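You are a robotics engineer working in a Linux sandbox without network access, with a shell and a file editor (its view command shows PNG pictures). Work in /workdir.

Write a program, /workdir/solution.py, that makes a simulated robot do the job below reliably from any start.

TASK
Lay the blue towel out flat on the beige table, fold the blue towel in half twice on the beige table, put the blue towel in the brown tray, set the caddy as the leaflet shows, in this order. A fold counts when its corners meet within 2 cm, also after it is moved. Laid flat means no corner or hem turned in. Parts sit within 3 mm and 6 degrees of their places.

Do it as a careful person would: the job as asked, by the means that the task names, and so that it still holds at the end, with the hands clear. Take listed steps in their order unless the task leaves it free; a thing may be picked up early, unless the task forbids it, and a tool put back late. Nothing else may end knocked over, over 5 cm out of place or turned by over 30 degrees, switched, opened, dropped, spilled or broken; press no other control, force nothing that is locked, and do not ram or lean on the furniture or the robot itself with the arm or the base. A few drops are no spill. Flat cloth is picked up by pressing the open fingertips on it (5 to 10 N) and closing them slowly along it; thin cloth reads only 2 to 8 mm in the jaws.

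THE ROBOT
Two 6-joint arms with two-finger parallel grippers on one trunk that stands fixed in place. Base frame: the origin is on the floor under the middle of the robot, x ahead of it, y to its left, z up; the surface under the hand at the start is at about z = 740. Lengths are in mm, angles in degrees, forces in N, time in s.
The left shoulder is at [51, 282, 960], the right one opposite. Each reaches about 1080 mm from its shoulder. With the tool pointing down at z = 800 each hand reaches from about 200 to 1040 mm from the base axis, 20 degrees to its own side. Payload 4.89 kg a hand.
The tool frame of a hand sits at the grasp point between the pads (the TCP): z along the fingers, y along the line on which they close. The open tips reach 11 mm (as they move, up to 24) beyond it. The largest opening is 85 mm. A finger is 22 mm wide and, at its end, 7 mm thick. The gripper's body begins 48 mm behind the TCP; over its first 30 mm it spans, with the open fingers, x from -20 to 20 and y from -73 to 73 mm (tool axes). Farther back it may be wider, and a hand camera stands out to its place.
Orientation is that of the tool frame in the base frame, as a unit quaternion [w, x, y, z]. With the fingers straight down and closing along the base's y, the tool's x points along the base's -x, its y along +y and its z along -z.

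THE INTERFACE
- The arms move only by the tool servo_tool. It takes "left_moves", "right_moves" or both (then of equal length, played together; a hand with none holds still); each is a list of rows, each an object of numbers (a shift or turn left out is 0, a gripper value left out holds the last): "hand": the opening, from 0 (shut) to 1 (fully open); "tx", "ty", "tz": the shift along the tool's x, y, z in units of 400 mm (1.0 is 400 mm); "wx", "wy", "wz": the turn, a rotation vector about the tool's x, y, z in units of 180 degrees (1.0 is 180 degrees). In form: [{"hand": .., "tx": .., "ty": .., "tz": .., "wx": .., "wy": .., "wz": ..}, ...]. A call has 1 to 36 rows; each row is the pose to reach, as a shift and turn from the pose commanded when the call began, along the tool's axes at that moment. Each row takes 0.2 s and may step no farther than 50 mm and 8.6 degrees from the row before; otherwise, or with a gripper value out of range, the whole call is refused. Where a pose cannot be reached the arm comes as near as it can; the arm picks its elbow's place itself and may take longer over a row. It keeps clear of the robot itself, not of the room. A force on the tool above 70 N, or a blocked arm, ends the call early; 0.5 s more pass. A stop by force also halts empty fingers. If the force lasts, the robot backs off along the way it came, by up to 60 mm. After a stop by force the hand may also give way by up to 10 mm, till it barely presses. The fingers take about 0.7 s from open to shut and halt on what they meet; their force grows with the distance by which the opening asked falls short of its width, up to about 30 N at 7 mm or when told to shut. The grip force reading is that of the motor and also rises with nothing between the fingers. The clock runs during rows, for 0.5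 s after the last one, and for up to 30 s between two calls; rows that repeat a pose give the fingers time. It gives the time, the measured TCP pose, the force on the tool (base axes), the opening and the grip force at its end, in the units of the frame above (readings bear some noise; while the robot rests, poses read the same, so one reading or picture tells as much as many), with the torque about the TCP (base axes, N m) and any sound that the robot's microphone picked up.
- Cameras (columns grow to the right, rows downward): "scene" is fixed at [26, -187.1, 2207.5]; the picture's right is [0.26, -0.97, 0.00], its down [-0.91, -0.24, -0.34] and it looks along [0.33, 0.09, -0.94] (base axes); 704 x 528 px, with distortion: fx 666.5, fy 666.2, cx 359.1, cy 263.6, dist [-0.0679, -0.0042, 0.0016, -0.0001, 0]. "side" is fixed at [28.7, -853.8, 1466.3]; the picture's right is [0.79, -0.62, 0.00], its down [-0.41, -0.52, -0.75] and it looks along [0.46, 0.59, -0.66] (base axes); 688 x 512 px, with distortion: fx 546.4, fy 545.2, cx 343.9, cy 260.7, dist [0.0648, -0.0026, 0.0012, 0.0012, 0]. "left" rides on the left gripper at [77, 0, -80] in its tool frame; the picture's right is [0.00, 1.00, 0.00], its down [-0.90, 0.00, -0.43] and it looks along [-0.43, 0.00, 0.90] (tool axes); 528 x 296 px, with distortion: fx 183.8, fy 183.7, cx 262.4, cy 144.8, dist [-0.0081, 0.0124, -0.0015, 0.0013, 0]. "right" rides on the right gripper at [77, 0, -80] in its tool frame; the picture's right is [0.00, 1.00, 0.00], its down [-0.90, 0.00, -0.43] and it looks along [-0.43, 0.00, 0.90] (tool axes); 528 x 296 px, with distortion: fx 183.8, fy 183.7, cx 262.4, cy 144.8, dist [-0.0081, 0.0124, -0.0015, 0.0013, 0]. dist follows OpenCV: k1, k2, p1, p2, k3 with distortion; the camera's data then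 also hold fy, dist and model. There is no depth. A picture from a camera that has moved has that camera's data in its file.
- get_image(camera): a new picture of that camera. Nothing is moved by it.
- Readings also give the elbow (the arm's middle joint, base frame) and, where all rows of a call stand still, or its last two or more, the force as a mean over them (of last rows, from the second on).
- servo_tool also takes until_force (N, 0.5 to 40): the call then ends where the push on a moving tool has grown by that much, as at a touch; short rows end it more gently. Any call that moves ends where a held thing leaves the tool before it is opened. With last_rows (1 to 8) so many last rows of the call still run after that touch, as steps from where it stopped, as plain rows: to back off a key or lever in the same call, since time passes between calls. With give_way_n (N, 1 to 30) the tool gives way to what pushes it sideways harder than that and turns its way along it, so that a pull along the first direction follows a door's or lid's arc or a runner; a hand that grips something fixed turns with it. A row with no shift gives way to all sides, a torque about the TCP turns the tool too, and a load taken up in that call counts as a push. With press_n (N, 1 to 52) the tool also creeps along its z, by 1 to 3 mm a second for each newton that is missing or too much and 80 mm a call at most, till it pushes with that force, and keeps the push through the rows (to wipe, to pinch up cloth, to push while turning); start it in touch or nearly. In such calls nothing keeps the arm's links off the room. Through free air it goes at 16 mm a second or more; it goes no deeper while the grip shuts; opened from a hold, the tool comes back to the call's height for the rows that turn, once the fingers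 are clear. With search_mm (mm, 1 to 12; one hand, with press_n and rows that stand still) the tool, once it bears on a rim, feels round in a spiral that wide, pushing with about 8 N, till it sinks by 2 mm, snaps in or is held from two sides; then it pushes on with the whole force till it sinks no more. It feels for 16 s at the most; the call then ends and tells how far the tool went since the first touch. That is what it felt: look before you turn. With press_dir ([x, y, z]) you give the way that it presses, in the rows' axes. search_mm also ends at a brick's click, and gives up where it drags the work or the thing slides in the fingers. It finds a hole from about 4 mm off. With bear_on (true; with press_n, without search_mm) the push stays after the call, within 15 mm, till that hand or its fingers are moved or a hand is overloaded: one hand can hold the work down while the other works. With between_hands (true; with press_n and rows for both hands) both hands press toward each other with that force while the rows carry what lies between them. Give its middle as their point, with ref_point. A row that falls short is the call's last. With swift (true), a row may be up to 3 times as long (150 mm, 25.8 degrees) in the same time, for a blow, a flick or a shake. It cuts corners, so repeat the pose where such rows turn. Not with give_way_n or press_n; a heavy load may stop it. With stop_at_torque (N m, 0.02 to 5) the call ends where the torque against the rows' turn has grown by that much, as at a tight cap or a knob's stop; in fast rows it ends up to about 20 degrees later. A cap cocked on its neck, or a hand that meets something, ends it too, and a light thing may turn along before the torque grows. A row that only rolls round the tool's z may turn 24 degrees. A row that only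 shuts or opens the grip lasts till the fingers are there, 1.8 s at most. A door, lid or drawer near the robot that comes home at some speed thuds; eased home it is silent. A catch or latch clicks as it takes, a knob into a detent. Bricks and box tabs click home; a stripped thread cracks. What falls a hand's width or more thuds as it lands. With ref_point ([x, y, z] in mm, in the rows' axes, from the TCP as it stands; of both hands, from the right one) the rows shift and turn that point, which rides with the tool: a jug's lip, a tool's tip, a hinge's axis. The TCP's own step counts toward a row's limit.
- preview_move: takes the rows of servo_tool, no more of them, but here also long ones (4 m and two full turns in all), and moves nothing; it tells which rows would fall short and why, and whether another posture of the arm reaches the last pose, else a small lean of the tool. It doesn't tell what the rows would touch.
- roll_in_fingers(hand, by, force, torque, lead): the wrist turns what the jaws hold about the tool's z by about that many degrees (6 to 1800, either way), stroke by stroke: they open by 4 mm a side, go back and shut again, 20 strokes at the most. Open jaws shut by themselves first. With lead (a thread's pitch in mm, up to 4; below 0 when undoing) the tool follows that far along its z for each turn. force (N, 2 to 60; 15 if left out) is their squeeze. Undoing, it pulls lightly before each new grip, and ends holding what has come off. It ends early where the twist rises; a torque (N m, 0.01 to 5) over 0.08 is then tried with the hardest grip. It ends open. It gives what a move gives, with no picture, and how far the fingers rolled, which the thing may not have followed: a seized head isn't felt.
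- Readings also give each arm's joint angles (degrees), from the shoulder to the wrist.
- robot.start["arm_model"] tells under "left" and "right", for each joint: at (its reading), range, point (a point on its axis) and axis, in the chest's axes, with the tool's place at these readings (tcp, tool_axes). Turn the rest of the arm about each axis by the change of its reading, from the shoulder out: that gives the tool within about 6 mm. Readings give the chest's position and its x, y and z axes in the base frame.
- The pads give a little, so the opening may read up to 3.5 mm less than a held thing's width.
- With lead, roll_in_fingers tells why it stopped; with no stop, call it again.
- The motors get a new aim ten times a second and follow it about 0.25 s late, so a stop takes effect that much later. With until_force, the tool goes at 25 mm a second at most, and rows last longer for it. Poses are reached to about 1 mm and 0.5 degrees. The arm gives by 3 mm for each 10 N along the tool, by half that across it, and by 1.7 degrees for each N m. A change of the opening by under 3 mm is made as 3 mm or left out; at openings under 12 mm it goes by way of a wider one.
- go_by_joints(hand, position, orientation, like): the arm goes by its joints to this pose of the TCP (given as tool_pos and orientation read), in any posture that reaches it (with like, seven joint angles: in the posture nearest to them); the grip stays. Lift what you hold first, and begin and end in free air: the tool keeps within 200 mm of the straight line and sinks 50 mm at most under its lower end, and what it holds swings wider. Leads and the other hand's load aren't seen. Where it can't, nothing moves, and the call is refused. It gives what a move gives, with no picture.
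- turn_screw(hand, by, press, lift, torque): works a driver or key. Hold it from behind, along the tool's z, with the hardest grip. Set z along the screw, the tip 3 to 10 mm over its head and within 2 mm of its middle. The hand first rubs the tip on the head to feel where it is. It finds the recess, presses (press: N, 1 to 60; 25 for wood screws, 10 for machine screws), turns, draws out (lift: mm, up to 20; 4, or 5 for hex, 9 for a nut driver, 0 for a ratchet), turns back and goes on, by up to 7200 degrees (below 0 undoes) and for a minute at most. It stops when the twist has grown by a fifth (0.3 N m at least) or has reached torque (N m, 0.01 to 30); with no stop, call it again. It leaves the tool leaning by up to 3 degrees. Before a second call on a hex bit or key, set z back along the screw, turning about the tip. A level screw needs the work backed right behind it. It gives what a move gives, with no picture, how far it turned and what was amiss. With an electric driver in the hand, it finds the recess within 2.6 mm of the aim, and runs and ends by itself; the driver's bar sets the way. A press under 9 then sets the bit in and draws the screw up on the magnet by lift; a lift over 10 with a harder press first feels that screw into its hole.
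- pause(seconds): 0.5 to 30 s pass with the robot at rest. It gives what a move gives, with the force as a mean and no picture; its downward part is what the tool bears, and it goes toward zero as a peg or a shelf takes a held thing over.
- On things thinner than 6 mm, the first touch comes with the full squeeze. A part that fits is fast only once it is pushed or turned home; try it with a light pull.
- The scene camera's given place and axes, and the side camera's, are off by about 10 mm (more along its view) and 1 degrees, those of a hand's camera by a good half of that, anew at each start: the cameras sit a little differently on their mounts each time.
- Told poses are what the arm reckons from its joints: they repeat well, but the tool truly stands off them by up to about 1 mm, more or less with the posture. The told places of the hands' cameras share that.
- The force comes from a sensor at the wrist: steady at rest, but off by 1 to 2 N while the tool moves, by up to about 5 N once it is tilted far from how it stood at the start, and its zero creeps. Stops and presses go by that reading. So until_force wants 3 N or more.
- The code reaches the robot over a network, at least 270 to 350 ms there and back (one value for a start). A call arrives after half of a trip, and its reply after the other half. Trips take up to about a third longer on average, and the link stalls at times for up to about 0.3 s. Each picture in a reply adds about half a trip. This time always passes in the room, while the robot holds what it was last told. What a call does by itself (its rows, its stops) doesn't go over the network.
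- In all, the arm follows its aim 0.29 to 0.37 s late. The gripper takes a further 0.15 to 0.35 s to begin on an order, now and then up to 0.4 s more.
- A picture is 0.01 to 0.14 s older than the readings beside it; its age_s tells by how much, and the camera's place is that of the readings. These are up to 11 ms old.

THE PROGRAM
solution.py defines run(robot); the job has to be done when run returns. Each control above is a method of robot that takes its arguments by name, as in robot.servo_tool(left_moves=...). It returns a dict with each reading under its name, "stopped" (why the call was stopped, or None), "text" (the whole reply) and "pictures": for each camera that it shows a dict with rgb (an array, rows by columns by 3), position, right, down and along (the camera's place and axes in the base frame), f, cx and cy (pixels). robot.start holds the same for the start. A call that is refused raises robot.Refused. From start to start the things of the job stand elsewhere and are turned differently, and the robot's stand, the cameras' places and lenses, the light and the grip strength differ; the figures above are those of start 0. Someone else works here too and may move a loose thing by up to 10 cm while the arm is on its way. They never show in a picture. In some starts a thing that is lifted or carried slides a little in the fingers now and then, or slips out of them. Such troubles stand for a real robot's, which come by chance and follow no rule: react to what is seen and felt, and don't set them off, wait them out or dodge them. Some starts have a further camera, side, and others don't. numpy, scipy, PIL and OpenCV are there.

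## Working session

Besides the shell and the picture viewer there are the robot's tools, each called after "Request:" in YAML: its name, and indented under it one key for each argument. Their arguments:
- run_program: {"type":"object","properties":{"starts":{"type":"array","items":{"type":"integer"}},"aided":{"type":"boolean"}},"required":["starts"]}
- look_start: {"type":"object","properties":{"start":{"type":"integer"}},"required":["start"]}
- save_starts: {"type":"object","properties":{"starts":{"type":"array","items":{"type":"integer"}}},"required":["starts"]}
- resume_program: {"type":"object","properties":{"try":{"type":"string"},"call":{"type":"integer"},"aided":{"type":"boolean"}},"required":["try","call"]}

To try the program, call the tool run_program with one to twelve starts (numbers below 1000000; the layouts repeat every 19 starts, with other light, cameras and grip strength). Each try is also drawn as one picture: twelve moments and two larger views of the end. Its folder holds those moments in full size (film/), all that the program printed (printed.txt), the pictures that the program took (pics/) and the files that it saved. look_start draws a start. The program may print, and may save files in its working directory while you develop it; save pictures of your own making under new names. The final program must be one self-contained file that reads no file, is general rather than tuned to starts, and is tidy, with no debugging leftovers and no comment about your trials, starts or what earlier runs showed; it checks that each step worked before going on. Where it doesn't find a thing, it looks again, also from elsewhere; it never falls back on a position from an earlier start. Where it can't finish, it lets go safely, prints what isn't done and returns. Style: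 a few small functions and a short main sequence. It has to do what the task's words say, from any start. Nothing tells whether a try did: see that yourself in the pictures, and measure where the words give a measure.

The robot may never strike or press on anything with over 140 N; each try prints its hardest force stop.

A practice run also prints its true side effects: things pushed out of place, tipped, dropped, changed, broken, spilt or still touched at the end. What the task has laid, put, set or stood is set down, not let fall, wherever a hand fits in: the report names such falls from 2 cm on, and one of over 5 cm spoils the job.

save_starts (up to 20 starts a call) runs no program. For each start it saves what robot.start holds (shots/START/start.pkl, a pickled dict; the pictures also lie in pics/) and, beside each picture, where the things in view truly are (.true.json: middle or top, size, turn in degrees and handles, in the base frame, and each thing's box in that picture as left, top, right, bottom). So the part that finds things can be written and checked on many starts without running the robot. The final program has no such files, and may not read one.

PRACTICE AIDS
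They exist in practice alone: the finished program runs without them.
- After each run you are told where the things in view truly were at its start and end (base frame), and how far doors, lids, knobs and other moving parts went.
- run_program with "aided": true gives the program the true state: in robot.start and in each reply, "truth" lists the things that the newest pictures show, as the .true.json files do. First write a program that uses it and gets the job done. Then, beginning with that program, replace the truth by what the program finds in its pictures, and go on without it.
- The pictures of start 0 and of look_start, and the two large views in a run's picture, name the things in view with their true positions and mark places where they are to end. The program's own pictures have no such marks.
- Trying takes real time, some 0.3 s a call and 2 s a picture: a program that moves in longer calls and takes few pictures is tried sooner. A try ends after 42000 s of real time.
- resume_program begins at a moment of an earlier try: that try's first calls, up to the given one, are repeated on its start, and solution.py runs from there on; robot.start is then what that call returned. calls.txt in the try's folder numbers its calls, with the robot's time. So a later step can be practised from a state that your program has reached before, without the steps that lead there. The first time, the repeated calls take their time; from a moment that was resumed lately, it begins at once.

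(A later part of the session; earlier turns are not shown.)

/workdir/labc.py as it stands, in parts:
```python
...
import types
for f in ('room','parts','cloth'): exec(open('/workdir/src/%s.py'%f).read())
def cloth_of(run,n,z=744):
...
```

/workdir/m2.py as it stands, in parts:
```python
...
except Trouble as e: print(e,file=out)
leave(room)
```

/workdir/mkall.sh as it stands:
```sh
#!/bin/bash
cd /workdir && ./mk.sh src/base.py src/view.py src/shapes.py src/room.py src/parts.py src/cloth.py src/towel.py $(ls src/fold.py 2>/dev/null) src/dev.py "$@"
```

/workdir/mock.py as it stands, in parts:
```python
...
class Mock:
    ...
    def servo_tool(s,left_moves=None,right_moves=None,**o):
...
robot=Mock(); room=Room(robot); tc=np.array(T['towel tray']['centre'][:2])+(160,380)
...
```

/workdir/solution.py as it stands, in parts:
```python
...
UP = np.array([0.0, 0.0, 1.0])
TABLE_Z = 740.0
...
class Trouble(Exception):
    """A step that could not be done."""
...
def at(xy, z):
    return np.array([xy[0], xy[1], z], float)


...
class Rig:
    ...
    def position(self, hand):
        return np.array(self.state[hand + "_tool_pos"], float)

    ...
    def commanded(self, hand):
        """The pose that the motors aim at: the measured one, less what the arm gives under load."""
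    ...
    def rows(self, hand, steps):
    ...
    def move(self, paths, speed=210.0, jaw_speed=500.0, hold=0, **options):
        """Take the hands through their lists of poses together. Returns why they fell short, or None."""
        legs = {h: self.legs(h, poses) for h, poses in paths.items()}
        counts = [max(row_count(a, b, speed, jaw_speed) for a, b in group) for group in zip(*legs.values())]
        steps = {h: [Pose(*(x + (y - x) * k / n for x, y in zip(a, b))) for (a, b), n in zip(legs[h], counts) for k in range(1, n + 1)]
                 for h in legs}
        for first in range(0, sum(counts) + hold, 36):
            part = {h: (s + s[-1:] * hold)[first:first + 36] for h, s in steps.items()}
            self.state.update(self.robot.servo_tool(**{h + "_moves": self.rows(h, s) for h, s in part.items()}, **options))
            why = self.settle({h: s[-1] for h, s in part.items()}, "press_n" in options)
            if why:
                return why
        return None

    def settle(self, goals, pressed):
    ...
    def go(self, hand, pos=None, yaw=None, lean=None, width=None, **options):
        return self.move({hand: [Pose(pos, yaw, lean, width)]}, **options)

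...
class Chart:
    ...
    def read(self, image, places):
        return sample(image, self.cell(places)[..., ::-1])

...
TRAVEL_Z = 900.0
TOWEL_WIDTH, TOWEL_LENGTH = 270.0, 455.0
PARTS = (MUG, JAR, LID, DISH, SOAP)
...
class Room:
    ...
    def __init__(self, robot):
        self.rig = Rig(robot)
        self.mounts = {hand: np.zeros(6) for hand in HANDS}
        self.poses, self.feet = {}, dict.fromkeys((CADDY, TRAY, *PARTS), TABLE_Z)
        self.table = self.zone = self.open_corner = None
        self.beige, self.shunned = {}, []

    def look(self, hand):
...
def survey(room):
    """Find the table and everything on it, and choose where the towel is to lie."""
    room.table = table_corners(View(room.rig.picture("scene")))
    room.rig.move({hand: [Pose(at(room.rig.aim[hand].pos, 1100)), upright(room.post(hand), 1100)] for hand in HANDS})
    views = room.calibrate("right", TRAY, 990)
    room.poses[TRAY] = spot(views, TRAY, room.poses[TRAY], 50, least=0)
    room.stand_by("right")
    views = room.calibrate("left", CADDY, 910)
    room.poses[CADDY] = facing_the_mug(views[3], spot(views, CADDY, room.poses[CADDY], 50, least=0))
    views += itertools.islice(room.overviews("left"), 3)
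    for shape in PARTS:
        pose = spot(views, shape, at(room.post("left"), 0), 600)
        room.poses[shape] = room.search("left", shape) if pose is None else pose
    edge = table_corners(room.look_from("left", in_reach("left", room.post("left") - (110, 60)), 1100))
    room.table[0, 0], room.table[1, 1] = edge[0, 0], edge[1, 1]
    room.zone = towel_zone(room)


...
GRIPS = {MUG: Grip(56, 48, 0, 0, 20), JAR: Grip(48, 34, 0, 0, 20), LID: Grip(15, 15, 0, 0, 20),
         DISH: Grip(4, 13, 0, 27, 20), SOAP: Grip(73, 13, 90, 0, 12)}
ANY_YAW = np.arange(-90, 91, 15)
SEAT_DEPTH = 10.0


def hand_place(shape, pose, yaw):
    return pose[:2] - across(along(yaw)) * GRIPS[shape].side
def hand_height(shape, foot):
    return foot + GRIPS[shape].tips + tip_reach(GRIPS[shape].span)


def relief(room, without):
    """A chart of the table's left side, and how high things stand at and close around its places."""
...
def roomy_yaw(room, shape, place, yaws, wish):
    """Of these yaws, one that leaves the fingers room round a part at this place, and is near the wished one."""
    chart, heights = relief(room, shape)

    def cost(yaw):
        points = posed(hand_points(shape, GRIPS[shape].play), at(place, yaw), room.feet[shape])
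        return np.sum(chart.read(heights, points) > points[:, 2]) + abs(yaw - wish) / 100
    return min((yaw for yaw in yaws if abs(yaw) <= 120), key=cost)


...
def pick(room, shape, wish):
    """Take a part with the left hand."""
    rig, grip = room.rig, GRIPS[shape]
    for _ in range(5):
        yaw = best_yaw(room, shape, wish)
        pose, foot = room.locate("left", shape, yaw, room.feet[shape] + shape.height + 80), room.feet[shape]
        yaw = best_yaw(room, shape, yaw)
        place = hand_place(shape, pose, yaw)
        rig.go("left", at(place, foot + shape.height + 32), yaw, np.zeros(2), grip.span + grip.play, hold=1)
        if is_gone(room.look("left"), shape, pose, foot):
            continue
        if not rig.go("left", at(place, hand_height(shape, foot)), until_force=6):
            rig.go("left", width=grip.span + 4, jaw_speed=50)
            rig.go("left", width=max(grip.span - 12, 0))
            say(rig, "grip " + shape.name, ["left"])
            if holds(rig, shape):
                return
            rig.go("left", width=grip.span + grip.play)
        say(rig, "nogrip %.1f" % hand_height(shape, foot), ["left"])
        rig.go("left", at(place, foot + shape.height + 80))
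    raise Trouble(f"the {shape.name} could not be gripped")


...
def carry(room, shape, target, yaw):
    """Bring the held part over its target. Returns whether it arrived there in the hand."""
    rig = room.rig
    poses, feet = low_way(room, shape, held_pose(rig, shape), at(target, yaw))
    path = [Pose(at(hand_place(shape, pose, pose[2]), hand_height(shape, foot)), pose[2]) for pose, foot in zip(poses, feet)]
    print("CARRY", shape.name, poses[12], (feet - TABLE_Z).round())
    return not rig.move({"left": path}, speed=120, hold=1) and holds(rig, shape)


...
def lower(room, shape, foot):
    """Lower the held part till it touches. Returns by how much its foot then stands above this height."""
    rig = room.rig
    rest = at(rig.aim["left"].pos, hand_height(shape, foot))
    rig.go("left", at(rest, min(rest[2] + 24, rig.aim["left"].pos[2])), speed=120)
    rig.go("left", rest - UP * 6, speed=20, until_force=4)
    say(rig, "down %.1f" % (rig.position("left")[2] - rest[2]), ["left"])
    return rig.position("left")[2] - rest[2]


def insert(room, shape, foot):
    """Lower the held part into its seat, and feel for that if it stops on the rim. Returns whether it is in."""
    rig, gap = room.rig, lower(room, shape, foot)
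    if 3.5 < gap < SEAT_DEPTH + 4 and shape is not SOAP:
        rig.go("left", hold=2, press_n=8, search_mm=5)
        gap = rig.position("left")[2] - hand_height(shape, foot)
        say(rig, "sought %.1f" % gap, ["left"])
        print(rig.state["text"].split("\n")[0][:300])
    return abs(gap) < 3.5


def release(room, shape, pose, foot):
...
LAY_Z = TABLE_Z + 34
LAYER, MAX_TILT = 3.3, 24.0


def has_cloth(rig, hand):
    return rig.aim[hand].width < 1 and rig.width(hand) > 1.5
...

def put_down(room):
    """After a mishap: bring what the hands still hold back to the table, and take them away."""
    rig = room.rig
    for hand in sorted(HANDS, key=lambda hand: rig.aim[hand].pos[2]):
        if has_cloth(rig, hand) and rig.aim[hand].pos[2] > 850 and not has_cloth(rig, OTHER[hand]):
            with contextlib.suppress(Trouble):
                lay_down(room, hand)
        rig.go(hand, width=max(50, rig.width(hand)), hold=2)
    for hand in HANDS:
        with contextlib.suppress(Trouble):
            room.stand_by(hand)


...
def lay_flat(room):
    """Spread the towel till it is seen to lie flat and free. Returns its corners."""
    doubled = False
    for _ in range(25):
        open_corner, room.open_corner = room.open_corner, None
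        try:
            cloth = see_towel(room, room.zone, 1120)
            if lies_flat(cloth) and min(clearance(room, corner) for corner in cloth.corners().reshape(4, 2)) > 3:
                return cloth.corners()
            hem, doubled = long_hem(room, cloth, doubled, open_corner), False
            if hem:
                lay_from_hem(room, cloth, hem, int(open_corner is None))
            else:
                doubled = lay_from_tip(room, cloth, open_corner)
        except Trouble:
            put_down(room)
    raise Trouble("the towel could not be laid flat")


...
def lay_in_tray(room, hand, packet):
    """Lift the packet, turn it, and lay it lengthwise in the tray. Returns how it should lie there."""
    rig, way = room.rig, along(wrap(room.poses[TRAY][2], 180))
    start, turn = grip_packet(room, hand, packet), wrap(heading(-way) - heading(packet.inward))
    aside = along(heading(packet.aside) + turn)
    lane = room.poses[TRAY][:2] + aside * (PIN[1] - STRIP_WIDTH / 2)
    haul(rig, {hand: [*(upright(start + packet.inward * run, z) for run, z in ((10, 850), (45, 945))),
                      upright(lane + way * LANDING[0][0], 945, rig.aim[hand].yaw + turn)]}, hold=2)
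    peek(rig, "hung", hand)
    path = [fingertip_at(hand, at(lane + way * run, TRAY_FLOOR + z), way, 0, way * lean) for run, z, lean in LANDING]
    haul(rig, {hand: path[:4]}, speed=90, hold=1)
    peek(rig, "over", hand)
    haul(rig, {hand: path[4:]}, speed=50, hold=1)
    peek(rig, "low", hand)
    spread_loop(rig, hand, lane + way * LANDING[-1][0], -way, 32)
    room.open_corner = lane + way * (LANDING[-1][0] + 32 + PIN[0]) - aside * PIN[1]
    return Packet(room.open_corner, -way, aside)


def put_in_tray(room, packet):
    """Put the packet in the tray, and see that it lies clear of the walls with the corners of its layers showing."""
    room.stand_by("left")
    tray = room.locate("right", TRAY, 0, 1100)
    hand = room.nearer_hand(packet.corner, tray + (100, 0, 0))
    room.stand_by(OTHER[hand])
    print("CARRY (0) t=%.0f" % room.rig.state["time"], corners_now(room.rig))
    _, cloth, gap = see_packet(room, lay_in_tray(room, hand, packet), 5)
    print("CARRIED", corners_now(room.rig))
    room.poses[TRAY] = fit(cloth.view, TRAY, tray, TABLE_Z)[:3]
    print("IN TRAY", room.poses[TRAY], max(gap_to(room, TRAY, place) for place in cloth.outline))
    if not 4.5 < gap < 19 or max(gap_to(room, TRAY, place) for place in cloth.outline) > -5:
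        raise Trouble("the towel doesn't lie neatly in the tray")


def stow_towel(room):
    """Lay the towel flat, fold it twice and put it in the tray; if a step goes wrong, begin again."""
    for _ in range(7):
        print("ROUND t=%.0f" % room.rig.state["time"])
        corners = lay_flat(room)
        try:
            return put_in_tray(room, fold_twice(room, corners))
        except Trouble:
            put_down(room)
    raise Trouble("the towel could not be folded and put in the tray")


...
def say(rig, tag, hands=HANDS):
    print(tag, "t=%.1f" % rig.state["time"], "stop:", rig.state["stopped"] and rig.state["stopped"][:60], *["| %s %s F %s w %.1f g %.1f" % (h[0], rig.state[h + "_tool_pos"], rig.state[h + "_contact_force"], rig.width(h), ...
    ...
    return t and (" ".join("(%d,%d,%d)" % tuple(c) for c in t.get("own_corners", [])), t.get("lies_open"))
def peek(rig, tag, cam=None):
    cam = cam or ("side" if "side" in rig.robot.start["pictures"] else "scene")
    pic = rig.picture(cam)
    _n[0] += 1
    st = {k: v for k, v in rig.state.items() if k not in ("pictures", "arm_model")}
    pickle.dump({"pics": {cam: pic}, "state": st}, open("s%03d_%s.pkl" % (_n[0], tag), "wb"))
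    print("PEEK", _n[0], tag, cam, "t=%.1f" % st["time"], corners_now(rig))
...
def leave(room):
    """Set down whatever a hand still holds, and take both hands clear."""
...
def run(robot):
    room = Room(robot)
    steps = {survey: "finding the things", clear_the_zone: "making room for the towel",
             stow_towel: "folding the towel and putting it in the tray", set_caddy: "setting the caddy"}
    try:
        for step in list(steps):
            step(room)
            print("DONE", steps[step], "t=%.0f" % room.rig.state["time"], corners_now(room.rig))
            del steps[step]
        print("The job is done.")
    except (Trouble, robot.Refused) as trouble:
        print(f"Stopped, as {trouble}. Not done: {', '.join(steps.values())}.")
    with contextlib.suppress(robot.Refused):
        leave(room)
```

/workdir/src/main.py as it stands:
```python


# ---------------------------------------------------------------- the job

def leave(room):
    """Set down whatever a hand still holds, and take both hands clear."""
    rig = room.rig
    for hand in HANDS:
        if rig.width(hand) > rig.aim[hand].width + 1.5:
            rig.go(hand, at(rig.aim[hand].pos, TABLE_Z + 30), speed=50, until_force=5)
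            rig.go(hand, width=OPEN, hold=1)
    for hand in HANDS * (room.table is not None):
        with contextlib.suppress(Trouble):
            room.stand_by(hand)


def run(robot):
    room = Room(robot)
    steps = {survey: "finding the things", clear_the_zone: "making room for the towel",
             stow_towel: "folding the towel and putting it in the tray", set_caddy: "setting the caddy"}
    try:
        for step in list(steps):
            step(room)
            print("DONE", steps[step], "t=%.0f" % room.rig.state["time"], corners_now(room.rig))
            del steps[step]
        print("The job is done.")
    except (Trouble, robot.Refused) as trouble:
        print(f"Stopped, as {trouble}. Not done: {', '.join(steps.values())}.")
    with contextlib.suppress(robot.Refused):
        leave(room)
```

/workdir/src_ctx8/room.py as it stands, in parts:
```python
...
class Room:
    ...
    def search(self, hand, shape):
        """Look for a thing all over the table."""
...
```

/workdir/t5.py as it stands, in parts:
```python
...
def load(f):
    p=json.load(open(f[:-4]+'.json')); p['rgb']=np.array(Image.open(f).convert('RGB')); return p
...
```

```bash
cd /workdir; python3 - <<'E'
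import pickle
s=pickle.load(open('shots/0/start.pkl','rb'))
for h in ('left','right'):
    m=s['arm_model'][h]
    js=m['joints'] if isinstance(m,dict) and 'joints' in m else m
    for j in (js if isinstance(js,list) else js.items()): print(h,j)
E
grep -h -A3 "WHY t=455" runs/030_start111/log.txt | cut -c1-400; grep -h -A2 "^sought" runs/0{27,30}_*/log.txt | cut -c1-250
```

```text
left ('at', [3.82, 16.0, 0.0, 79.54, 95.58, 90.11, 3.8])
left ('range', [[-170.0, 170.0], [-95.0, 112.0], [0.0, 0.0], [2.0, 164.0], [-66.0, 273.0], [-170.0, 170.0], [-175.0, 175.0]])
left ('point', [[60.0, 420.0, 0.0], [50.8, 282.3, 0.0], [50.8, 282.3, 0.0], [176.4, 405.2, 408.5], [565.7, 379.2, 370.7], [557.3, 252.5, 370.7], [657.1, 246.0, 270.8]])
left ('axis', [[0.0, 0.0, -1.0], [0.0666, 0.9978, 0.0], [0.0, 0.0, 0.0], [0.0666, 0.9978, 0.0], [-0.0666, -0.9978, 0.0], [0.9978, -0.0666, 0.0008], [-0.0009, -0.0018, 1.0]])
left ('slides', [False, False, False, False, False, False, False])
left ('tcp', [657.2, 246.3, 128.8])
left ('tool_axes', [[-1.0, 0.0004, -0.0009], [0.0004, 1.0, 0.0018], [0.0009, 0.0018, -1.0]])
right ('at', [-9.01, 9.91, 0.0, 92.94, 102.93, 90.13, -9.0])
right ('range', [[-170.0, 170.0], [-95.0, 112.0], [0.0, 0.0], [2.0, 164.0], [-66.0, 273.0], [-170.0, 170.0], [-175.0, 175.0]])
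right ('point', [[60.0, -420.0, 0.0], [81.6, -283.7, 0.0], [81.6, -283.7, 0.0], [133.3, -424.5, 418.7], [510.8, -484.4, 331.5], [530.7, -358.9, 331.5], [629.6, -374.8, 231.6]])
right ('axis', [[0.0, 0.0, 1.0], [0.1565, 0.9877, 0.0], [0.0, 0.0, 0.0], [0.1565, 0.9877, 0.0], [-0.1565, -0.9877, 0.0], [-0.9877, 0.1565, -0.0014], [0.001, -0.0025, -1.0]])
right ('slides', [False, False, False, False, False, False, False])
right ('tcp', [629.7, -375.2, 89.6])
right ('tool_axes', [[-1.0, 0.0001, -0.001], [0.0001, 1.0, -0.0025], [0.001, -0.0025, -1.0]])
WHY t=455.0 stopped in row 3 (left hand): it sank and bears again, or is held from two sides; the commanded pose is now the measured one {'left': (array([589., 293., 824.]), 90, array([0., 0.]), array([592.1, 291. , 815.6]), [-0.2, 23.6, 0.0, 114.5, 137.9, 90.7, 90.5])}
sought 0.2 t=455.0 stop: stopped in row 3 (left hand): it sank and bears again, or is | l [592.1, 291.0, 815.6] F [-0.1, -0.6, 0.0] w 56.0 g 41.0
time: 455.0
LOOK 72 locate left t=462.4
sought 0.1 t=682.2 stop: None | l [796.4, 311.4, 803.0] F [0.7, 3.0, 5.6] w 47.1 g 42.6
time: 682.2
LOOK 100 locate left t=690.6
--
sought 0.1 t=498.6 stop: None | l [887.3, 207.9, 803.0] F [3.4, 0.0, 7.3] w 47.3 g 43.1
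time: 498.6
LOOK 69 locate left t=506.6
--
sought -4.1 t=586.7 stop: None | l [842.5, 339.4, 811.3] F [0.3, 2.9, 6.6] w 56.0 g 30.9
time: 586.7
CARRY mug [677.7 492.3  90. ] [28. 28. 32. 32. 32. 39. 39. 39. 39. 39. 39. 39. 39. 32. 22. 13. 10. 10.
--
sought -0.9 t=571.1 stop: None | l [885.6, 104.3, 784.0] F [3.9, 0.9, 6.5] w 4.3 g 18.2
time: 571.1
LOOK 87 locate left t=577.6
--
sought -1.3 t=1116.6 stop: None | l [844.6, 341.6, 814.1] F [0.4, 3.5, 7.2] w 55.2 g 39.7
time: 1116.6
LOOK 187 locate left t=1125.2
--
sought -0.5 t=772.0 stop: None | l [536.3, -44.8, 784.4] F [3.7, -0.6, 8.2] w 4.4 g 20.5
time: 772.0
LOOK 124 locate left t=779.0
--
sought 0.2 t=455.0 stop: stopped in row 3 (left hand): it sank and bears again, or is | l [592.1, 291.0, 815.6] F [-0.1, -0.6, 0.0] w 56.0 g 41.0
time: 455.0
LOOK 72 locate left t=462.4
--
sought -4.6 t=801.6 stop: None | l [888.6, 387.2, 810.8] F [2.5, 1.9, 7.6] w 55.2 g 25.1
time: 801.6
CARRY mug [678.7 460.5  90.2] [28. 28. 28. 28. 28. 28. 39. 39. 39. 39. 39. 39. 39. 10. 10. 10. 10. 10.
--
sought -0.5 t=957.7 stop: None | l [592.7, 411.8, 802.4] F [1.0, 3.0, 6.4] w 47.9 g 37.8
time: 957.7
LOOK 129 locate left t=965.8
```

```bash
cd /workdir; python3 - <<'E'
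import glob,re,numpy as np,itertools
def C(l): return np.array(re.findall(r'\((-?\d+),(-?\d+),(-?\d+)\)',l),float)
for d in sorted(glob.glob('runs/030_*')):
    L=[l for l in open(d+'/log.txt') if l.startswith('DONE folding')]
    if not L: continue
    c=C(L[0]); o=np.argsort(c[:,2]); c=c[o]
    print(d[-3:], 'order',o, 'z',c[:,2].astype(int), ' '.join('%d%d:%.0f/%.0f'%(i,j,np.linalg.norm((c[i]-c[j])[:2]),np.linalg.norm(c[i]-c[j])) for i,j in itertools.combinations(range(4),2)), (c[1:,:2]-c[0,:2]).astype(int).tolist())
E
cat moved.py | head -30; cat runs/030_start101/printed.txt | tail -5
```

```text
101 order [3 2 1 0] z [748 753 766 768] 01:7/9 02:6/19 03:10/22 12:13/18 13:13/20 23:10/10 [[-1, -7], [-1, 6], [-10, 2]]
104 order [0 1 2 3] z [750 756 762 768] 01:1/6 02:4/13 03:10/21 12:3/7 13:9/15 23:9/11 [[-1, -1], [0, -4], [-9, -4]]
107 order [3 2 1 0] z [748 753 759 767] 01:7/9 02:6/13 03:14/24 12:1/6 13:12/18 23:12/14 [[-1, -7], [-1, -6], [-13, -6]]
108 order [0 1 2 3] z [748 754 764 765] 01:6/9 02:2/16 03:11/20 12:5/11 13:17/20 23:13/13 [[6, 1], [1, 2], [-10, -5]]
109 order [1 0 3 2] z [748 753 759 769] 01:3/6 02:6/13 03:8/22 12:5/8 13:11/19 23:11/15 [[3, 0], [4, 5], [-7, 4]]
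110 order [2 3 0 1] z [750 755 761 766] 01:9/10 02:11/15 03:12/20 12:4/7 13:10/15 23:7/9 [[-3, -8], [-7, -8], [-12, -3]]
111 order [3 2 1 0] z [748 757 766 768] 01:7/11 02:9/20 03:9/22 12:2/9 13:8/14 23:10/10 [[0, 7], [1, 9], [-8, 5]]
112 order [3 2 1 0] z [750 757 760 773] 01:4/8 02:16/19 03:14/27 12:12/12 13:14/21 23:16/21 [[1, 4], [2, 16], [-12, 8]]
113 order [2 3 0 1] z [748 752 763 774] 01:7/8 02:4/15 03:8/27 12:11/15 13:12/25 23:6/13 [[5, 5], [-3, -2], [-7, 3]]
t96 order [0 1 2 3] z [749 755 760 767] 01:6/9 02:6/13 03:11/21 12:12/13 13:16/20 23:9/12 [[2, 6], [-1, -6], [-10, -4]]
t99 order [2 3 0 1] z [748 752 759 765] 01:7/8 02:4/12 03:5/18 12:6/9 13:12/17 23:9/11 [[6, -4], [4, 2], [-5, 0]]
from lab import *
def things(st):
    t=st.get('truth'); t=t.get('things',t) if isinstance(t,dict) else t
    return {a['name']:a for a in t or []}
for run in sorted(r for g in sys.argv[1].split(',') for r in glob.glob('runs/'+g)):
    k=int(run.split('start')[1]); last={n:(np.array(a['centre']),a.get('yaw',0)) for n,a in TR[k%19].items() if 'centre' in a}
    print('==',run)
    for f in sorted(glob.glob(run+'/s[0-9]*.pkl')):
        s=pickle.load(open(f,'rb'))
        for n,a in things(s['state']).items():
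            if n=='blue towel' or 'centre' not in a: continue
            c=np.array(a['centre'])
            if n in last and size(c-last[n][0])>4: print('  ',f.split('/')[-1][1:-4],'t=%.0f'%s['state']['time'],n,(c-last[n][0]).round(),a.get('yaw',0)-last[n][1])
            if n not in last or size(c-last[n][0])>4: last[n]=(c,a.get('yaw',0))
```

```bash
cd /workdir; python3 - <<'E'
import glob,re,numpy as np,itertools
def C(l): return np.array(re.findall(r'\((-?\d+),(-?\d+),(-?\d+)\)',l),float)
A={4:[],5:[]}
for d in sorted(glob.glob('runs/030_*')):
    for l in open(d+'/log.txt'):
        w=l.split()
        if w and w[0]=='LAYERS' and w[1] in '45':
            F=np.array(eval(re.search(r'in (\[\[.*?\]\])',l)[1])); c=C(l)
            if w[1]=='4': o=np.argsort(c[:,2])
            c=c[o]; r=(c[1:,:2]-c[0,:2])@F.T
            A[int(w[1])].append(r)
            print(d[-3:],w[1],w[2],c[:,2].astype(int),r.round().astype(int).tolist(), round(np.linalg.norm(c[:,None,:2]-c[:,:2],axis=-1).max()))
for k in A: print(k,np.mean(A[k],0).round(1).tolist(),np.std(A[k],0).round(1).tolist())
E
```

```text
101 4 right [743 748 761 762] [[-5, -7], [-9, 0], [-2, -5]] 9
101 5 right [748 753 766 768] [[2, -7], [0, 6], [10, 3]] 13
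103 4 right [743 750 756 766] [[-7, 5], [-3, -4], [2, -3]] 11
103 4 right [743 752 757 766] [[-3, -1], [1, -8], [4, -5]] 8
103 4 right [743 752 757 765] [[-2, -2], [-1, -1], [6, 1]] 9
103 4 right [743 748 754 767] [[-8, -2], [-8, -2], [1, 0]] 9
103 4 right [744 750 754 762] [[-6, 2], [-2, -3], [3, 1]] 9
103 4 right [743 755 759 761] [[-3, 1], [4, 0], [22, 6]] 26
103 4 right [743 749 754 768] [[-13, 2], [-7, 3], [-2, 11]] 14
104 4 right [746 753 759 766] [[-9, 0], [-6, -4], [8, -5]] 18
104 5 right [750 756 762 768] [[1, -1], [0, -4], [9, -4]] 10
107 4 right [743 748 754 763] [[-10, -1], [-8, -2], [-1, -1]] 10
107 5 right [748 753 759 767] [[2, -7], [2, -6], [14, -4]] 14
108 4 right [743 749 754 772] [[-1, -4], [-3, -2], [21, -1]] 24
108 4 right [743 749 760 764] [[-6, 0], [-5, 5], [6, -7]] 17
108 5 right [748 754 764 765] [[-6, 1], [-1, 2], [10, -5]] 17
109 4 right [743 747 752 764] [[-6, -5], [-10, -3], [0, -7]] 11
109 5 right [748 753 759 769] [[-3, 0], [-4, 5], [7, 5]] 11
110 4 right [744 751 757 773] [[-3, 2], [-3, -4], [8, 6]] 14
110 5 right [750 755 761 766] [[4, -8], [8, -7], [12, -2]] 12
111 4 right [743 751 762 763] [[-6, 0], [-6, -1], [5, -1]] 11
111 5 right [748 757 766 768] [[0, 7], [-1, 9], [8, 5]] 10
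112 4 right [743 749 754 763] [[-13, 2], [-7, -2], [5, 2]] 18
112 4 right [744 752 759 765] [[-4, 1], [-9, 15], [2, 5]] 17
112 5 right [750 757 760 773] [[-1, 4], [-4, 16], [11, 9]] 16
113 4 right [743 748 758 769] [[-9, 1], [-3, -6], [-1, -1]] 9
113 5 right [748 752 763 774] [[-5, 5], [3, -2], [7, 3]] 12
t96 4 right [745 751 758 767] [[-15, 2], [-13, -4], [-1, 1]] 15
t96 4 right [744 752 758 766] [[-11, 3], [-8, -7], [7, -4]] 19
t96 5 right [749 755 760 767] [[-3, 6], [2, -6], [11, -3]] 16
t99 4 left [743 743 748 769] [[-14, 4], [-13, -1], [-2, 2]] 14
t99 4 left [743 747 755 761] [[-10, 2], [-8, -6], [0, -5]] 12
t99 5 right [748 752 759 765] [[-6, 5], [-4, -2], [5, 0]] 12
4 [[-7.4, 0.3], [-5.9, -1.6], [4.1, -0.5]] [[3.9, 2.8], [4.1, 4.7], [6.4, 4.5]]
5 [[-1.5, 0.4], [0.1, 1.0], [9.3, 0.4]] [[3.3, 5.2], [3.4, 6.9], [2.5, 4.5]]
```

```bash
cd /workdir; cp -r src src_ctx9
python3 - <<'E'
import glob,re,pickle,numpy as np
# readings before and after each peek
dw=[];ds=[]
for d in sorted(glob.glob('runs/030_*')):
    prev=None
    for l in open(d+'/log.txt'):
        w=l.split()
        if not w: continue
        if w[0]=='PEEK' and w[2] in('shut','taut'):
            st=pickle.load(open('%s/s%03d_%s.pkl'%(d,int(w[1]),w[2]),'rb'))['state']
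            if w[2]=='shut':
                a=float(re.search(r' w ([\d.]+)',prev)[1]); dw.append((a,st[w[3]+'_gripper_width']))
            else:
                ds.append(np.linalg.norm(np.subtract(st['left_tool_pos'],st['right_tool_pos']))-float(prev.split()[1]))
        prev=l
dw=np.array(dw); print(len(dw),np.abs(np.diff(dw)).max(),dw[np.abs(np.diff(dw))[:,0]>0.5]); print(np.round(ds,1).min(),np.round(ds,1).max())
print(np.sort(dw[:,0])[:40])
E
```

```text
290 0.0 []
-0.5 0.4
[0.  0.  0.  2.5 2.7 2.7 2.7 2.7 2.9 2.9 2.9 2.9 2.9 2.9 2.9 2.9 2.9 2.9
 2.9 2.9 2.9 2.9 2.9 2.9 2.9 2.9 2.9 2.9 3.1 3.1 3.1 3.1 3.2 3.2 3.2 3.2
 3.2 3.3 3.3 3.3]
```

```bash
cd /workdir; python3 - <<'E'
def sub(f,a,b,n=1):
    p='src/%s.py'%f; s=open(p).read(); assert s.count(a)==n,(f,a,s.count(a)); open(p,'w').write(s.replace(a,b))
# a refused call is a reason for falling short
sub('base','''            self.state.update(self.robot.servo_tool(**{h + "_moves": self.rows(h, s) for h, s in part.items()}, **options))
            why =''','''            try:
                self.state.update(self.robot.servo_tool(**{h + "_moves": self.rows(h, s) for h, s in part.items()}, **options))
            except self.robot.Refused as refusal:
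                self.aim.update({h: self.commanded(h) for h in part})
                return f"a move was refused ({refusal})"
            why =''')
# the table's right end
sub('room','TOWEL_WIDTH, TOWEL_LENGTH = 270.0, 455.0','TABLE_LENGTH, TOWEL_WIDTH, TOWEL_LENGTH = 1290.0, 270.0, 455.0')
sub('room','''    room.table[0, 0], room.table[1, 1] = edge[0, 0], edge[1, 1]
''','''    room.table[0], room.table[1, 1] = (edge[0, 0], edge[1, 1] - TABLE_LENGTH), edge[1, 1]
''')
sub('room','''        self.beige, self.shunned = {}, []
''','''        self.beige, self.shunned, self.sag = {}, [], 0.0
''')
# parts that slide in the fingers
sub('parts','''SEAT_DEPTH = 10.0
''','''SEAT_DEPTH = 10.0
# A part is carried this much higher over other things than over the table, in case it slides down in the fingers.
SLIDE = 20.0
''')
sub('parts','''    rig, grip = room.rig, GRIPS[shape]
    for _ in range(5):
''','''    rig, grip, room.sag = room.rig, GRIPS[shape], 0.0
    for _ in range(5):
''')
sub('parts','''    chart, heights = relief(room, shape)
    body =''','''    chart, heights = relief(room, shape)
    heights += SLIDE * (heights > TABLE_Z)
    body =''')
sub('parts','''hand_height(shape, foot)), pose[2]) for pose, foot in zip(poses, feet)]''','''hand_height(shape, foot + room.sag)), pose[2])
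            for pose, foot in zip(poses, feet)]''')
sub('parts','''    rig.go("left", at(rest, min(rest[2] + 24, rig.aim["left"].pos[2])), speed=120)
    rig.go("left", rest - UP * 6, speed=20, until_force=4)
    say(rig, "down %.1f" % (rig.position("left")[2] - rest[2]), ["left"])
''','''    rig.go("left", at(rest, min(rest[2] + 24 + SLIDE + room.sag, rig.aim["left"].pos[2])), speed=120)
    rig.go("left", rest - UP * 6, speed=20, until_force=4)
    say(rig, "down %.1f" % (rig.position("left")[2] - rest[2]), ["left"])
''')
sub('parts','''        print(rig.state["text"].split("\\n")[0][:300])
    return abs(gap) < 3.5
''','''    room.sag = max(gap, 0)
    return gap < 3.5
''')
# time budget, one tolerance
sub('towel','''LAYER, MAX_TILT = 3.3, 24.0
''','''LAYER, MAX_TILT = 3.3, 24.0
# No new attempt with the towel is begun after so many seconds.
PATIENCE = 3000.0
''')
sub('towel','''    for _ in range(25):
        open_corner, room.open_corner = room.open_corner, None
''','''    for _ in range(25):
        if room.rig.state["time"] > PATIENCE:
            raise Trouble("the towel has taken too long")
        open_corner, room.open_corner = room.open_corner, None
''')
sub('towel','''        except Trouble:
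            put_down(room)
    raise Trouble("the towel could not be laid flat")''','''        except Trouble as trouble:
            put_down(room, trouble)
    raise Trouble("the towel could not be laid flat")''')
sub('towel','''def put_down(room):
    """After a mishap: bring what the hands still hold back to the table, and take them away."""
    rig = room.rig
''','''def put_down(room, trouble):
    """After a mishap: bring what the hands still hold back to the table, and take them away."""
    rig = room.rig
    print(f"Beginning again with the towel, as {trouble}.")
''')
sub('fold','''    for _ in range(7):
        print("ROUND''','''    for _ in range(9):
        print("ROUND''')
sub('fold','''        except Trouble:
            put_down(room)
''','''        except Trouble as trouble:
            put_down(room, trouble)
''')
sub('fold','rig.aim[hand].yaw + turn)]}, hold=2)','rig.aim[hand].yaw + turn)]}, hold=4)')
sub('fold','path[:4]}, speed=90, hold=1)','path[:4]}, speed=90, hold=3)')
sub('fold','if not 4.5 < gap < 19 or','if not 4.5 < gap < 18 or')
sub('main','''    except (Trouble, robot.Refused) as trouble:''','''    except Trouble as trouble:''')
sub('main','''    with contextlib.suppress(robot.Refused):
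        leave(room)''','''    leave(room)''')
sub('dev','''def peek(rig, tag, cam=None):
    cam =''','''def peek(rig, tag, cam=None):
    return
    cam =''')
E
cat > mkfinal.py <<'E'
import re,sys,py_compile
out=sys.argv[1] if len(sys.argv)>1 else 'solution.py'
text=''.join(open('/workdir/src/%s.py'%f).read() for f in 'base view shapes room parts cloth towel fold main'.split())
drop=re.compile(r'\s*(say\(|peek\(|print\("[A-Z]{3,}|spot\.share =|mount_error\.info =)')
open(out,'w').write(''.join(l for l in text.splitlines(True) if not drop.match(l)))
py_compile.compile(out,doraise=True)
E
python3 mkfinal.py /tmp/final.py; wc -l /tmp/final.py; grep -n "print\|say\|peek\|truth\|corners_now" /tmp/final.py; python3 -m pyflakes /tmp/final.py 2>&1 | head; awk 'length>140' /tmp/final.py | wc -l; cat mock.py | head -80; cat m2.py
```

```text
1435 /tmp/final.py
545:def footprint(room, shape):
551:    return -cv2.pointPolygonTest(cv2.convexHull(footprint(room, shape).astype(np.float32)), tuple(map(float, place)), True)
579:    y = (footprint(room, TRAY)[:, 1].max() + footprint(room, CADDY)[:, 1].min()) / 2 + 8
609:        outline = cv2.convexHull(chart.cell(footprint(room, shape))[:, ::-1].round().astype(np.int32))
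741:    fits = (y > zone_border(room, shape) + 10 + shape.length / 2) & (x < footprint(room, CADDY)[:, 0].max()) & (reach > 310) & (reach < 850)
751:        if footprint(room, shape)[:, 1].min() < zone_border(room, shape):
1037:    print(f"Beginning again with the towel, as {trouble}.")
1394:    print("IN TRAY", room.poses[TRAY], max(gap_to(room, TRAY, place) for place in cloth.outline))
1432:        print("The job is done.")
1434:        print(f"Stopped, as {trouble}. Not done: {', '.join(steps.values())}.")
python3.13: No module named pyflakes
2
# kinematic mock: checks rows, renders a rectangle of towel whose size follows the stage
import os,sys,pickle,copy as cp,numpy as np,cv2
os.makedirs('/tmp/mock',exist_ok=True); os.chdir('/tmp/mock')
out=sys.stdout
exec(open('/workdir/solution.py').read())
K=int(sys.argv[1]); S=pickle.load(open(f'/workdir/shots/{K}/start.pkl','rb')); T=pickle.load(open('/workdir/truth.pkl','rb'))[K]
class Mock:
    class Refused(Exception): pass
    def __init__(s): s.start=S; s.st={k:cp.deepcopy(v) for k,v in S.items() if k!='pictures'}; s.st['stopped']=None; s.rect=None; s.n=0; s.thick=5
    def R(s,h): return Rotation.from_quat(np.roll(s.st[h+'_orientation'],-1))
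    def servo_tool(s,left_moves=None,right_moves=None,**o):
        if left_moves and right_moves: assert len(left_moves)==len(right_moves)
        s.st['stopped']=None
        for h,rows in (('left',left_moves),('right',right_moves)):
            if not rows: continue
            assert 1<=len(rows)<=36
            p,r=np.zeros(3),Rotation.identity(); P,R=np.array(s.st[h+'_tool_pos']),s.R(h)
            for w in rows:
                q,t=np.array([w['tx'],w['ty'],w['tz']])*400,Rotation.from_rotvec(np.array([w['wx'],w['wy'],w['wz']])*np.pi)
                assert size(q-p)<=50 and np.degrees((r.inv()*t).magnitude())<=8.6,('row',q-p,np.degrees((r.inv()*t).magnitude())); p,r=q,t
                z=(R*r).as_matrix()[:,2]; pos=P+R.apply(p); lean=unit(z[:2])*np.degrees(np.arccos(min(1,-z[2])))
                if distance(h,pos-242*z)<272: print('NEAR',h,pos.round(),lean.round(),file=out)
                if 'until_force' in o and pos[2]<768: s.st['stopped']='force on the tool changed'; break
            s.st[h+'_tool_pos']=P+R.apply(p); s.st[h+'_orientation']=np.roll((R*r).as_quat(),1); s.st[h+'_gripper_width']=max(w['hand']*85,s.thick); s.st[h+'_grasp_force']=25
            s.st['time']+=0.2*len(rows)/(1+bool(left_moves and right_moves))
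        s.st['time']+=0.8
        return dict(s.st,text='')
    def get_image(s,camera):
        p=dict(S['pictures'][camera])
        if camera in HANDS:
            R=s.R(camera); p.update(position=s.st[camera+'_tool_pos']+R.apply([77,0,-80]),right=R.apply([0,1,0]),down=R.apply([-0.902,0,-0.431]),along=R.apply([-0.431,0,0.902]))
            v=View(p,np.zeros(2)); H,W=p['rgb'].shape[:2]; xy=v.on_level(np.indices((W,H)).T.reshape(-1,2),745).reshape(H,W,2)
            im=np.zeros((H,W,3))+(200,180,140)
            im[(np.abs(xy-room.poses[TRAY][:2])<(160,115)).all(-1)]=(130,95,65)
            im[(np.abs(xy-s.rect[0])<np.array(s.rect[1])/2).all(-1)]=(60,115,180); p['rgb']=(im+np.random.randn(H,W,3)).astype(np.uint8)
        s.st['time']+=0.5
        return dict(s.st,pictures={camera:p})
robot=Mock(); room=Room(robot); tc=np.array(T['towel tray']['centre'][:2])+(160,380)
room.table=np.array([tc-(355,645),tc+(355,645)])
for sh in (CADDY,TRAY,*PARTS):
    t=T[TRUE[sh.name]]; room.poses[sh]=np.array([*t['centre'][:2],t['yaw']+90*(sh is TRAY)])
room.zone=Z=towel_zone(room)
for k,sh in enumerate(PARTS): room.poses[sh]=np.array([Z[0],Z[1]+420+40*k,0])
robot.rect=(Z,(270,454))
_lay=lay_edges
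def lay_edges(rig,spots,z,lean):
    _lay(rig,spots,z,lean); h=[*spots][-1]; place,way=spots[h]
    if z<757: robot.rect=(Z-(67,0),(136,454))
    elif z>777: robot.rect=(room.poses[TRAY][:2],(235,136))
_sw=turn_over
def turn_over(room,turns,edge,lean):
    t=[*turns.values()][0]
    robot.rect=(Z-(67,0),(136,454)) if edge is HEM else (t.corner+t.aside*68-t.way*115,(136,230))
    return _sw(room,turns,edge,lean)
_sl=spread_loop
def spread_loop(rig,hand,pin,inward,floor):
    _sl(rig,hand,pin,inward,floor); robot.rect=(room.poses[TRAY][:2]+(8,0),(230,136)); robot.thick=5
_gp=grip_packet
def grip_packet(*a):
    robot.thick=17; return _gp(*a)
room.locate=lambda hand,shape,yaw,z=900:(room.look_from(hand,room.poses[shape],z,yaw),room.poses[shape])[1]
exec(open('/workdir/'+sys.argv[2]).read())
print('t',robot.st['time'],file=out)
room.table=room.table
try: stow_towel(room)
except Trouble as e: print(e,file=out)
leave(room)
```

```bash
cd /workdir; sed -i 's/\[A-Z\]{3,}/[A-Z]{2,}/' mkfinal.py; ./mkall.sh src/main.py; for k in 8 4; do timeout 500 python3 mock.py $k m2.py | tail -3; done; timeout 300 python3 moved.py '030_*' | cut -c1-110 | grep -v " parkingplace\| isseated" | awk '/==/{print; next} {print}' | head -150
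```

```text
1532 /workdir/solution.py
the towel could not be laid flat
t 1202.699999999992
the towel could not be laid flat
t 1466.5999999999897
== runs/030_start101
   020_parkingplace t=89 tooth mug [-26. 197.   0.] 0.0
   023_parkingplace t=118 bud jar [-10. 115.   0.] 0.0
   026_seetowel t=155 guest soap dish [ 67. 376.   0.] -7.0
   090_pick t=537 tooth mug [37. 60.  0.] 0.0
   095_caddystands t=565 tooth mug [ 206. -125.   28.] -1.0
   096_locate t=604 tooth mug [-206.  126.  -28.] 0.0
   100_caddystands t=627 tooth mug [ 209. -130.   28.] -3.0
   101_locate t=639 tooth mug [  0.   1. -20.] 0.0
   101_locate t=639 basin caddy [ 1. -5.  0.] -3.0
   105_caddystands t=662 bud jar [ 120. -106.   27.] -3.0
   106_locate t=674 bud jar [  0.   1. -19.] 0.0
   110_caddystands t=698 jar lid [ 119. -189.   88.] -2.0
   111_locate t=709 jar lid [ -1.  -1. -17.] -1.0
   115_caddystands t=731 guest soap dish [  24. -268.   26.] -48.0
   116_locate t=741 guest soap dish [  0.   0. -18.] 0.0
   120_caddystands t=762 pink guest soap [ 193. -121.   38.] -272.0
   121_locate t=774 pink guest soap [ -1.   0. -18.] 0.0
== runs/030_start103
   020_parkingplace t=81 bud jar [ 20. 230.   0.] -1.0
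   023_seetowel t=113 pink guest soap [-66. 127.   0.] -24.0
== runs/030_start104
   020_parkingplace t=89 tooth mug [-100.  311.    0.] 0.0
   023_seetowel t=127 guest soap dish [-48. 383.   0.] 27.0
   027_shut t=154 leaflet [9. 0. 0.] 0.0
   142_caddystands t=1021 tooth mug [128. -51.  28.] 0.0
   143_locate t=1033 tooth mug [  1.   1. -20.] 0.0
   147_caddystands t=1057 bud jar [132. -30.  28.] 0.0
   148_locate t=1068 bud jar [ -1.   1. -20.] 0.0
   152_caddystands t=1091 jar lid [ 250. -123.   89.] 0.0
   153_locate t=1103 jar lid [  0.  -1. -18.] 0.0
   157_caddystands t=1124 guest soap dish [ 196. -286.   26.] -75.0
   158_locate t=1135 guest soap dish [  1.   1. -18.] 0.0
   162_caddystands t=1157 pink guest soap [ 282. -104.   39.] -227.0
   163_locate t=1169 pink guest soap [ -1.  -1. -19.] 0.0
== runs/030_start107
   020_parkingplace t=89 tooth mug [ 84. 195.   0.] 0.0
   023_seetowel t=123 pink guest soap [ 12. 181.   0.] -2.0
   071_caddystands t=445 tooth mug [  73. -114.   28.] 0.0
   072_locate t=457 tooth mug [  0.   1. -20.] 0.0
   076_caddystands t=481 bud jar [ 222. -147.   28.] 0.0
   077_locate t=493 bud jar [  0.   0. -20.] 0.0
   081_caddystands t=516 jar lid [ 131. -107.   88.] 0.0
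   082_locate t=527 jar lid [  0.   0. -17.] 0.0
   086_caddystands t=549 guest soap dish [ 265. -124.   29.] 22.0
   087_locate t=578 tooth mug [ 3. -4.  0.] -1.0
   087_locate t=578 bud jar [ 2. -4.  0.] -1.0
   087_locate t=578 jar lid [ 2. -5.  0.] -1.0
   087_locate t=578 guest soap dish [ -3.  -4. -21.] 0.0
   087_locate t=578 basin caddy [ 2. -5.  0.] -1.0
   091_caddystands t=599 pink guest soap [148. -87.  40.] 59.0
   092_locate t=611 pink guest soap [  0.   1. -20.] 0.0
== runs/030_start108
   020_parkingplace t=92 tooth mug [ 86. 426.   0.] -1.0
   023_parkingplace t=120 bud jar [-83. 226.   0.] 1.0
   026_seetowel t=152 guest soap dish [ 57. 236.   0.] -7.0
   186_caddystands t=1095 tooth mug [  96. -108.   27.] 1.0
   187_locate t=1125 tooth mug [  4.  -2. -19.] -2.0
   191_caddystands t=1148 bud jar [240. -93.  27.] -4.0
   192_locate t=1159 bud jar [  0.   0. -19.] -1.0
   196_caddystands t=1184 jar lid [ 248. -180.   89.] -4.0
   197_locate t=1195 jar lid [ -1.  -1. -18.] 0.0
   201_caddystands t=1216 guest soap dish [ 169. -305.   28.] -4.0
   202_locate t=1227 guest soap dish [  1.  -1. -20.] 0.0
   206_caddystands t=1248 pink guest soap [ 131. -165.   39.] 23.0
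   207_locate t=1260 pink guest soap [ -1.   0. -19.] 0.0
== runs/030_start109
   020_parkingplace t=87 tooth mug [-45. 224.   0.] 0.0
   023_parkingplace t=116 bud jar [-51. 252.   0.] -1.0
   026_seetowel t=150 guest soap dish [179. 279.   0.] 3.0
   108_caddystands t=646 tooth mug [127.  48.  28.] 0.0
   109_locate t=658 tooth mug [  1.   1. -20.] 0.0
   113_caddystands t=681 bud jar [227. -22.  27.] -3.0
   114_locate t=693 bud jar [  0.   0. -19.] 0.0
   118_caddystands t=716 jar lid [ 136. -159.   88.] 0.0
   119_locate t=728 jar lid [  1.   1. -17.] 0.0
   123_caddystands t=750 guest soap dish [  44. -276.   27.] 75.0
   124_locate t=779 bud jar [ 2. -4.  0.] -2.0
   124_locate t=779 jar lid [ 1. -4.  0.] -1.0
   124_locate t=779 guest soap dish [ -3.  -3. -19.] -1.0
   124_locate t=779 basin caddy [ 1. -4.  0.] -1.0
   128_caddystands t=802 pink guest soap [ 235. -236.   38.] -6.0
   129_locate t=814 pink guest soap [  0.   0. -18.] 0.0
== runs/030_start110
   020_parkingplace t=91 tooth mug [-55. 362.   0.] 0.0
   023_parkingplace t=120 bud jar [-92. 189.   0.] 0.0
   026_seetowel t=158 pink guest soap [204. 366.   0.] 6.0
   103_caddystands t=642 tooth mug [120. -75.  27.] 0.0
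   104_locate t=655 tooth mug [  0.   0. -19.] -1.0
   108_caddystands t=678 bud jar [ 220. -149.   28.] 0.0
   109_locate t=690 bud jar [  0.   0. -20.] 0.0
   113_caddystands t=713 jar lid [151. -54.  89.] -1.0
   114_locate t=725 jar lid [  0.   0. -18.] 0.0
   118_caddystands t=747 guest soap dish [ 253. -106.   27.] 88.0
   119_locate t=758 guest soap dish [  1.   1. -19.] 0.0
   123_caddystands t=784 pink guest soap [  19. -312.   40.] -1.0
   124_locate t=796 pink guest soap [ -1.   1. -20.] 0.0
== runs/030_start111
   020_parkingplace t=91 tooth mug [ -4. 382.   0.] 0.0
   023_seetowel t=124 guest soap dish [-13. 241.   0.] 0.0
   071_caddystands t=446 tooth mug [  74. -115.   27.] 0.0
   072_locate t=462 tooth mug [  3.  -3. -19.] 0.0
   072_locate t=462 basin caddy [ 3. -6.  0.] 0.0
   076_caddystands t=485 bud jar [ 261. -120.   27.] 0.0
   077_locate t=497 bud jar [  0.  -1. -19.] -1.0
   081_caddystands t=519 jar lid [ 170. -137.   87.] 0.0
   082_locate t=530 jar lid [  0.   1. -16.] 0.0
   086_caddystands t=551 guest soap dish [250. -96.  27.] -59.0
   087_locate t=561 guest soap dish [  1.   0. -19.] 0.0
   091_caddystands t=582 pink guest soap [156. -97.  40.] 106.0
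   092_locate t=594 pink guest soap [  0.   0. -20.] 0.0
== runs/030_start112
   020_parkingplace t=90 tooth mug [-75. 253.   0.] 1.0
   023_seetowel t=126 guest soap dish [202. 421.   0.] 7.0
   132_caddystands t=780 tooth mug [239. -83.  27.] 0.0
   133_locate t=819 tooth mug [-239.   83.  -27.] 4.0
   133_locate t=819 basin caddy [-1. -7.  0.] -1.0
   137_caddystands t=842 tooth mug [240. -90.  29.] -1.0
   138_locate t=854 tooth mug [  0.   1. -21.] 0.0
   142_caddystands t=876 bud jar [121. -56.  28.] -1.0
   143_locate t=888 bud jar [  1.   1. -20.] 0.0
   147_caddystands t=910 jar lid [ 145. -170.   88.] -1.0
   148_locate t=922 jar lid [  0.   0. -17.] -1.0
   152_caddystands t=941 guest soap dish [  48. -282.   26.] 14.0
   153_locate t=951 guest soap dish [ -1.   0. -18.] 0.0
   157_caddystands t=972 pink guest soap [ 232. -129.   38.] 33.0
   158_locate t=984 pink guest soap [  0.   0. -18.] 0.0
== runs/030_start113
   020_parkingplace t=87 tooth mug [ 19. 172.   0.] 1.0
   023_parkingplace t=114 bud jar [136. 112.   0.] 0.0
   026_seetowel t=147 guest soap dish [-125.  389.    0.] -4.0
   123_caddystands t=902 tooth mug [ 106. -102.   28.] 0.0
   124_locate t=914 tooth mug [  1.   2. -20.] 0.0
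   128_caddystands t=936 bud jar [129. -28.  27.] 1.0
   129_locate t=966 tooth mug [11. -3.  0.] -5.0
   129_locate t=966 bud jar [  4.  -3. -19.] 0.0
   129_locate t=966 basin caddy [ 5. -3.  0.] -5.0
   133_caddystands t=988 jar lid [ 198. -128.   90.] -4.0
   134_locate t=999 jar lid [  0.   0. -19.] 0.0
   138_caddystands t=1023 guest soap dish [ 241. -292.   28.] -20.0
   139_locate t=1033 guest soap dish [  1.   0. -20.] 1.0
   143_caddystands t=1054 pink guest soap [ 235. -109.   39.] 34.0
   144_locate t=1065 pink guest soap [  1.   0. -19.] 0.0
== runs/030_start96
   020_parkingplace t=86 tooth mug [-93. 291.   0.] 4.0
   023_seetowel t=118 guest soap dish [204. 303.   0.] 0.0
   169_caddystands t=1129 tooth mug [212. -62.  15.] 1.0
   169_caddystands t=1129 basin caddy [ 65. -18.   0.] -12.0
   169_caddystands t=1129 leaflet [31. -6.  0.] -7.0
   170_locate t=1146 tooth mug [-212.   62.  -15.] 1.0
```

```bash
cd /workdir; python3 - <<'E'
import glob,re,numpy as np
for d in sorted(glob.glob('runs/030_*')):
    o=[]
    for l in open(d+'/log.txt'):
        if l.startswith('LOOK') and 'seetowel' in l: last=l
        if l.startswith('FLAT?'):
            sp=float(re.search(r'\] (\d\.\d+)',l)[1])
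            if sp>0.93: o.append('%.3f%s:%s z%s'%(sp,re.findall(r'\[[^\]]*\]',l)[1].replace('. ',' ').replace('.]',']'),re.search(r", ([\d.]+)\)$",last.strip())[1],max(int(z) for z in re.findall(r',(\d+)\)',last)[:4])))
    print(d[-3:],' | '.join(o))
E
```

```text
101 0.943[40 24  8 17]:0.92 z768 | 1.009[16 16 10 12]:0.98 z754
103 1.021[ 9 18  9 10]:0.99 z746 | 1.022[13 12 13  9]:1.0 z747 | 1.019[14 13 11  9]:0.99 z752 | 1.016[16 13  6  9]:0.99 z759 | 1.014[14 14 16  6]:0.99 z756 | 1.004[31 14  7  6]:0.98 z748 | 1.024[11 14  7 14]:1.0 z748 | 1.021[14 14  7 15]:0.99 z743
104 1.018[10 16 13 13]:0.99 z747 | 0.977[12 24  9 13]:0.95 z752 | 1.028[10 12 16  9]:1.0 z752
107 1.021[15 11  8 10]:1.0 z745
108 0.934[81  7  5  8]:0.9 z764 | 1.019[17 10 14 11]:0.99 z752 | 0.985[28 16  7 15]:0.94 z780 | 1.027[15 13  8  8]:0.99 z753 | 1.033[11 12  9  8]:0.99 z748
109 1.029[13 11  4 13]:1.0 z752
110 1.006[10 20 19 16]:0.97 z745
111 1.022[11 11 17  9]:0.99 z749
112 1.021[13 11 10 13]:0.99 z743 | 0.994[17 24 24  9]:0.96 z755 | 1.024[10 11 11 14]:0.99 z759
113 0.987[27 16  6 13]:0.97 z748 | 1.000[16 13 10  7]:0.98 z756
t96 1.005[28 12 19 13]:0.97 z746 | 1.026[12 11 13 11]:1.0 z745 | 1.015[14 11 44 11]:0.97 z752 | 1.019[11 13 13 10]:0.99 z747
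t99 1.009[11 13 12 12]:0.99 z754 | 1.003[16 17 17  7]:0.99 z748 | 0.946[10 42 16  4]:0.94 z764 | 1.008[11 12 14  9]:0.99 z746 | 1.000[15  7 12 18]:0.99 z754
```

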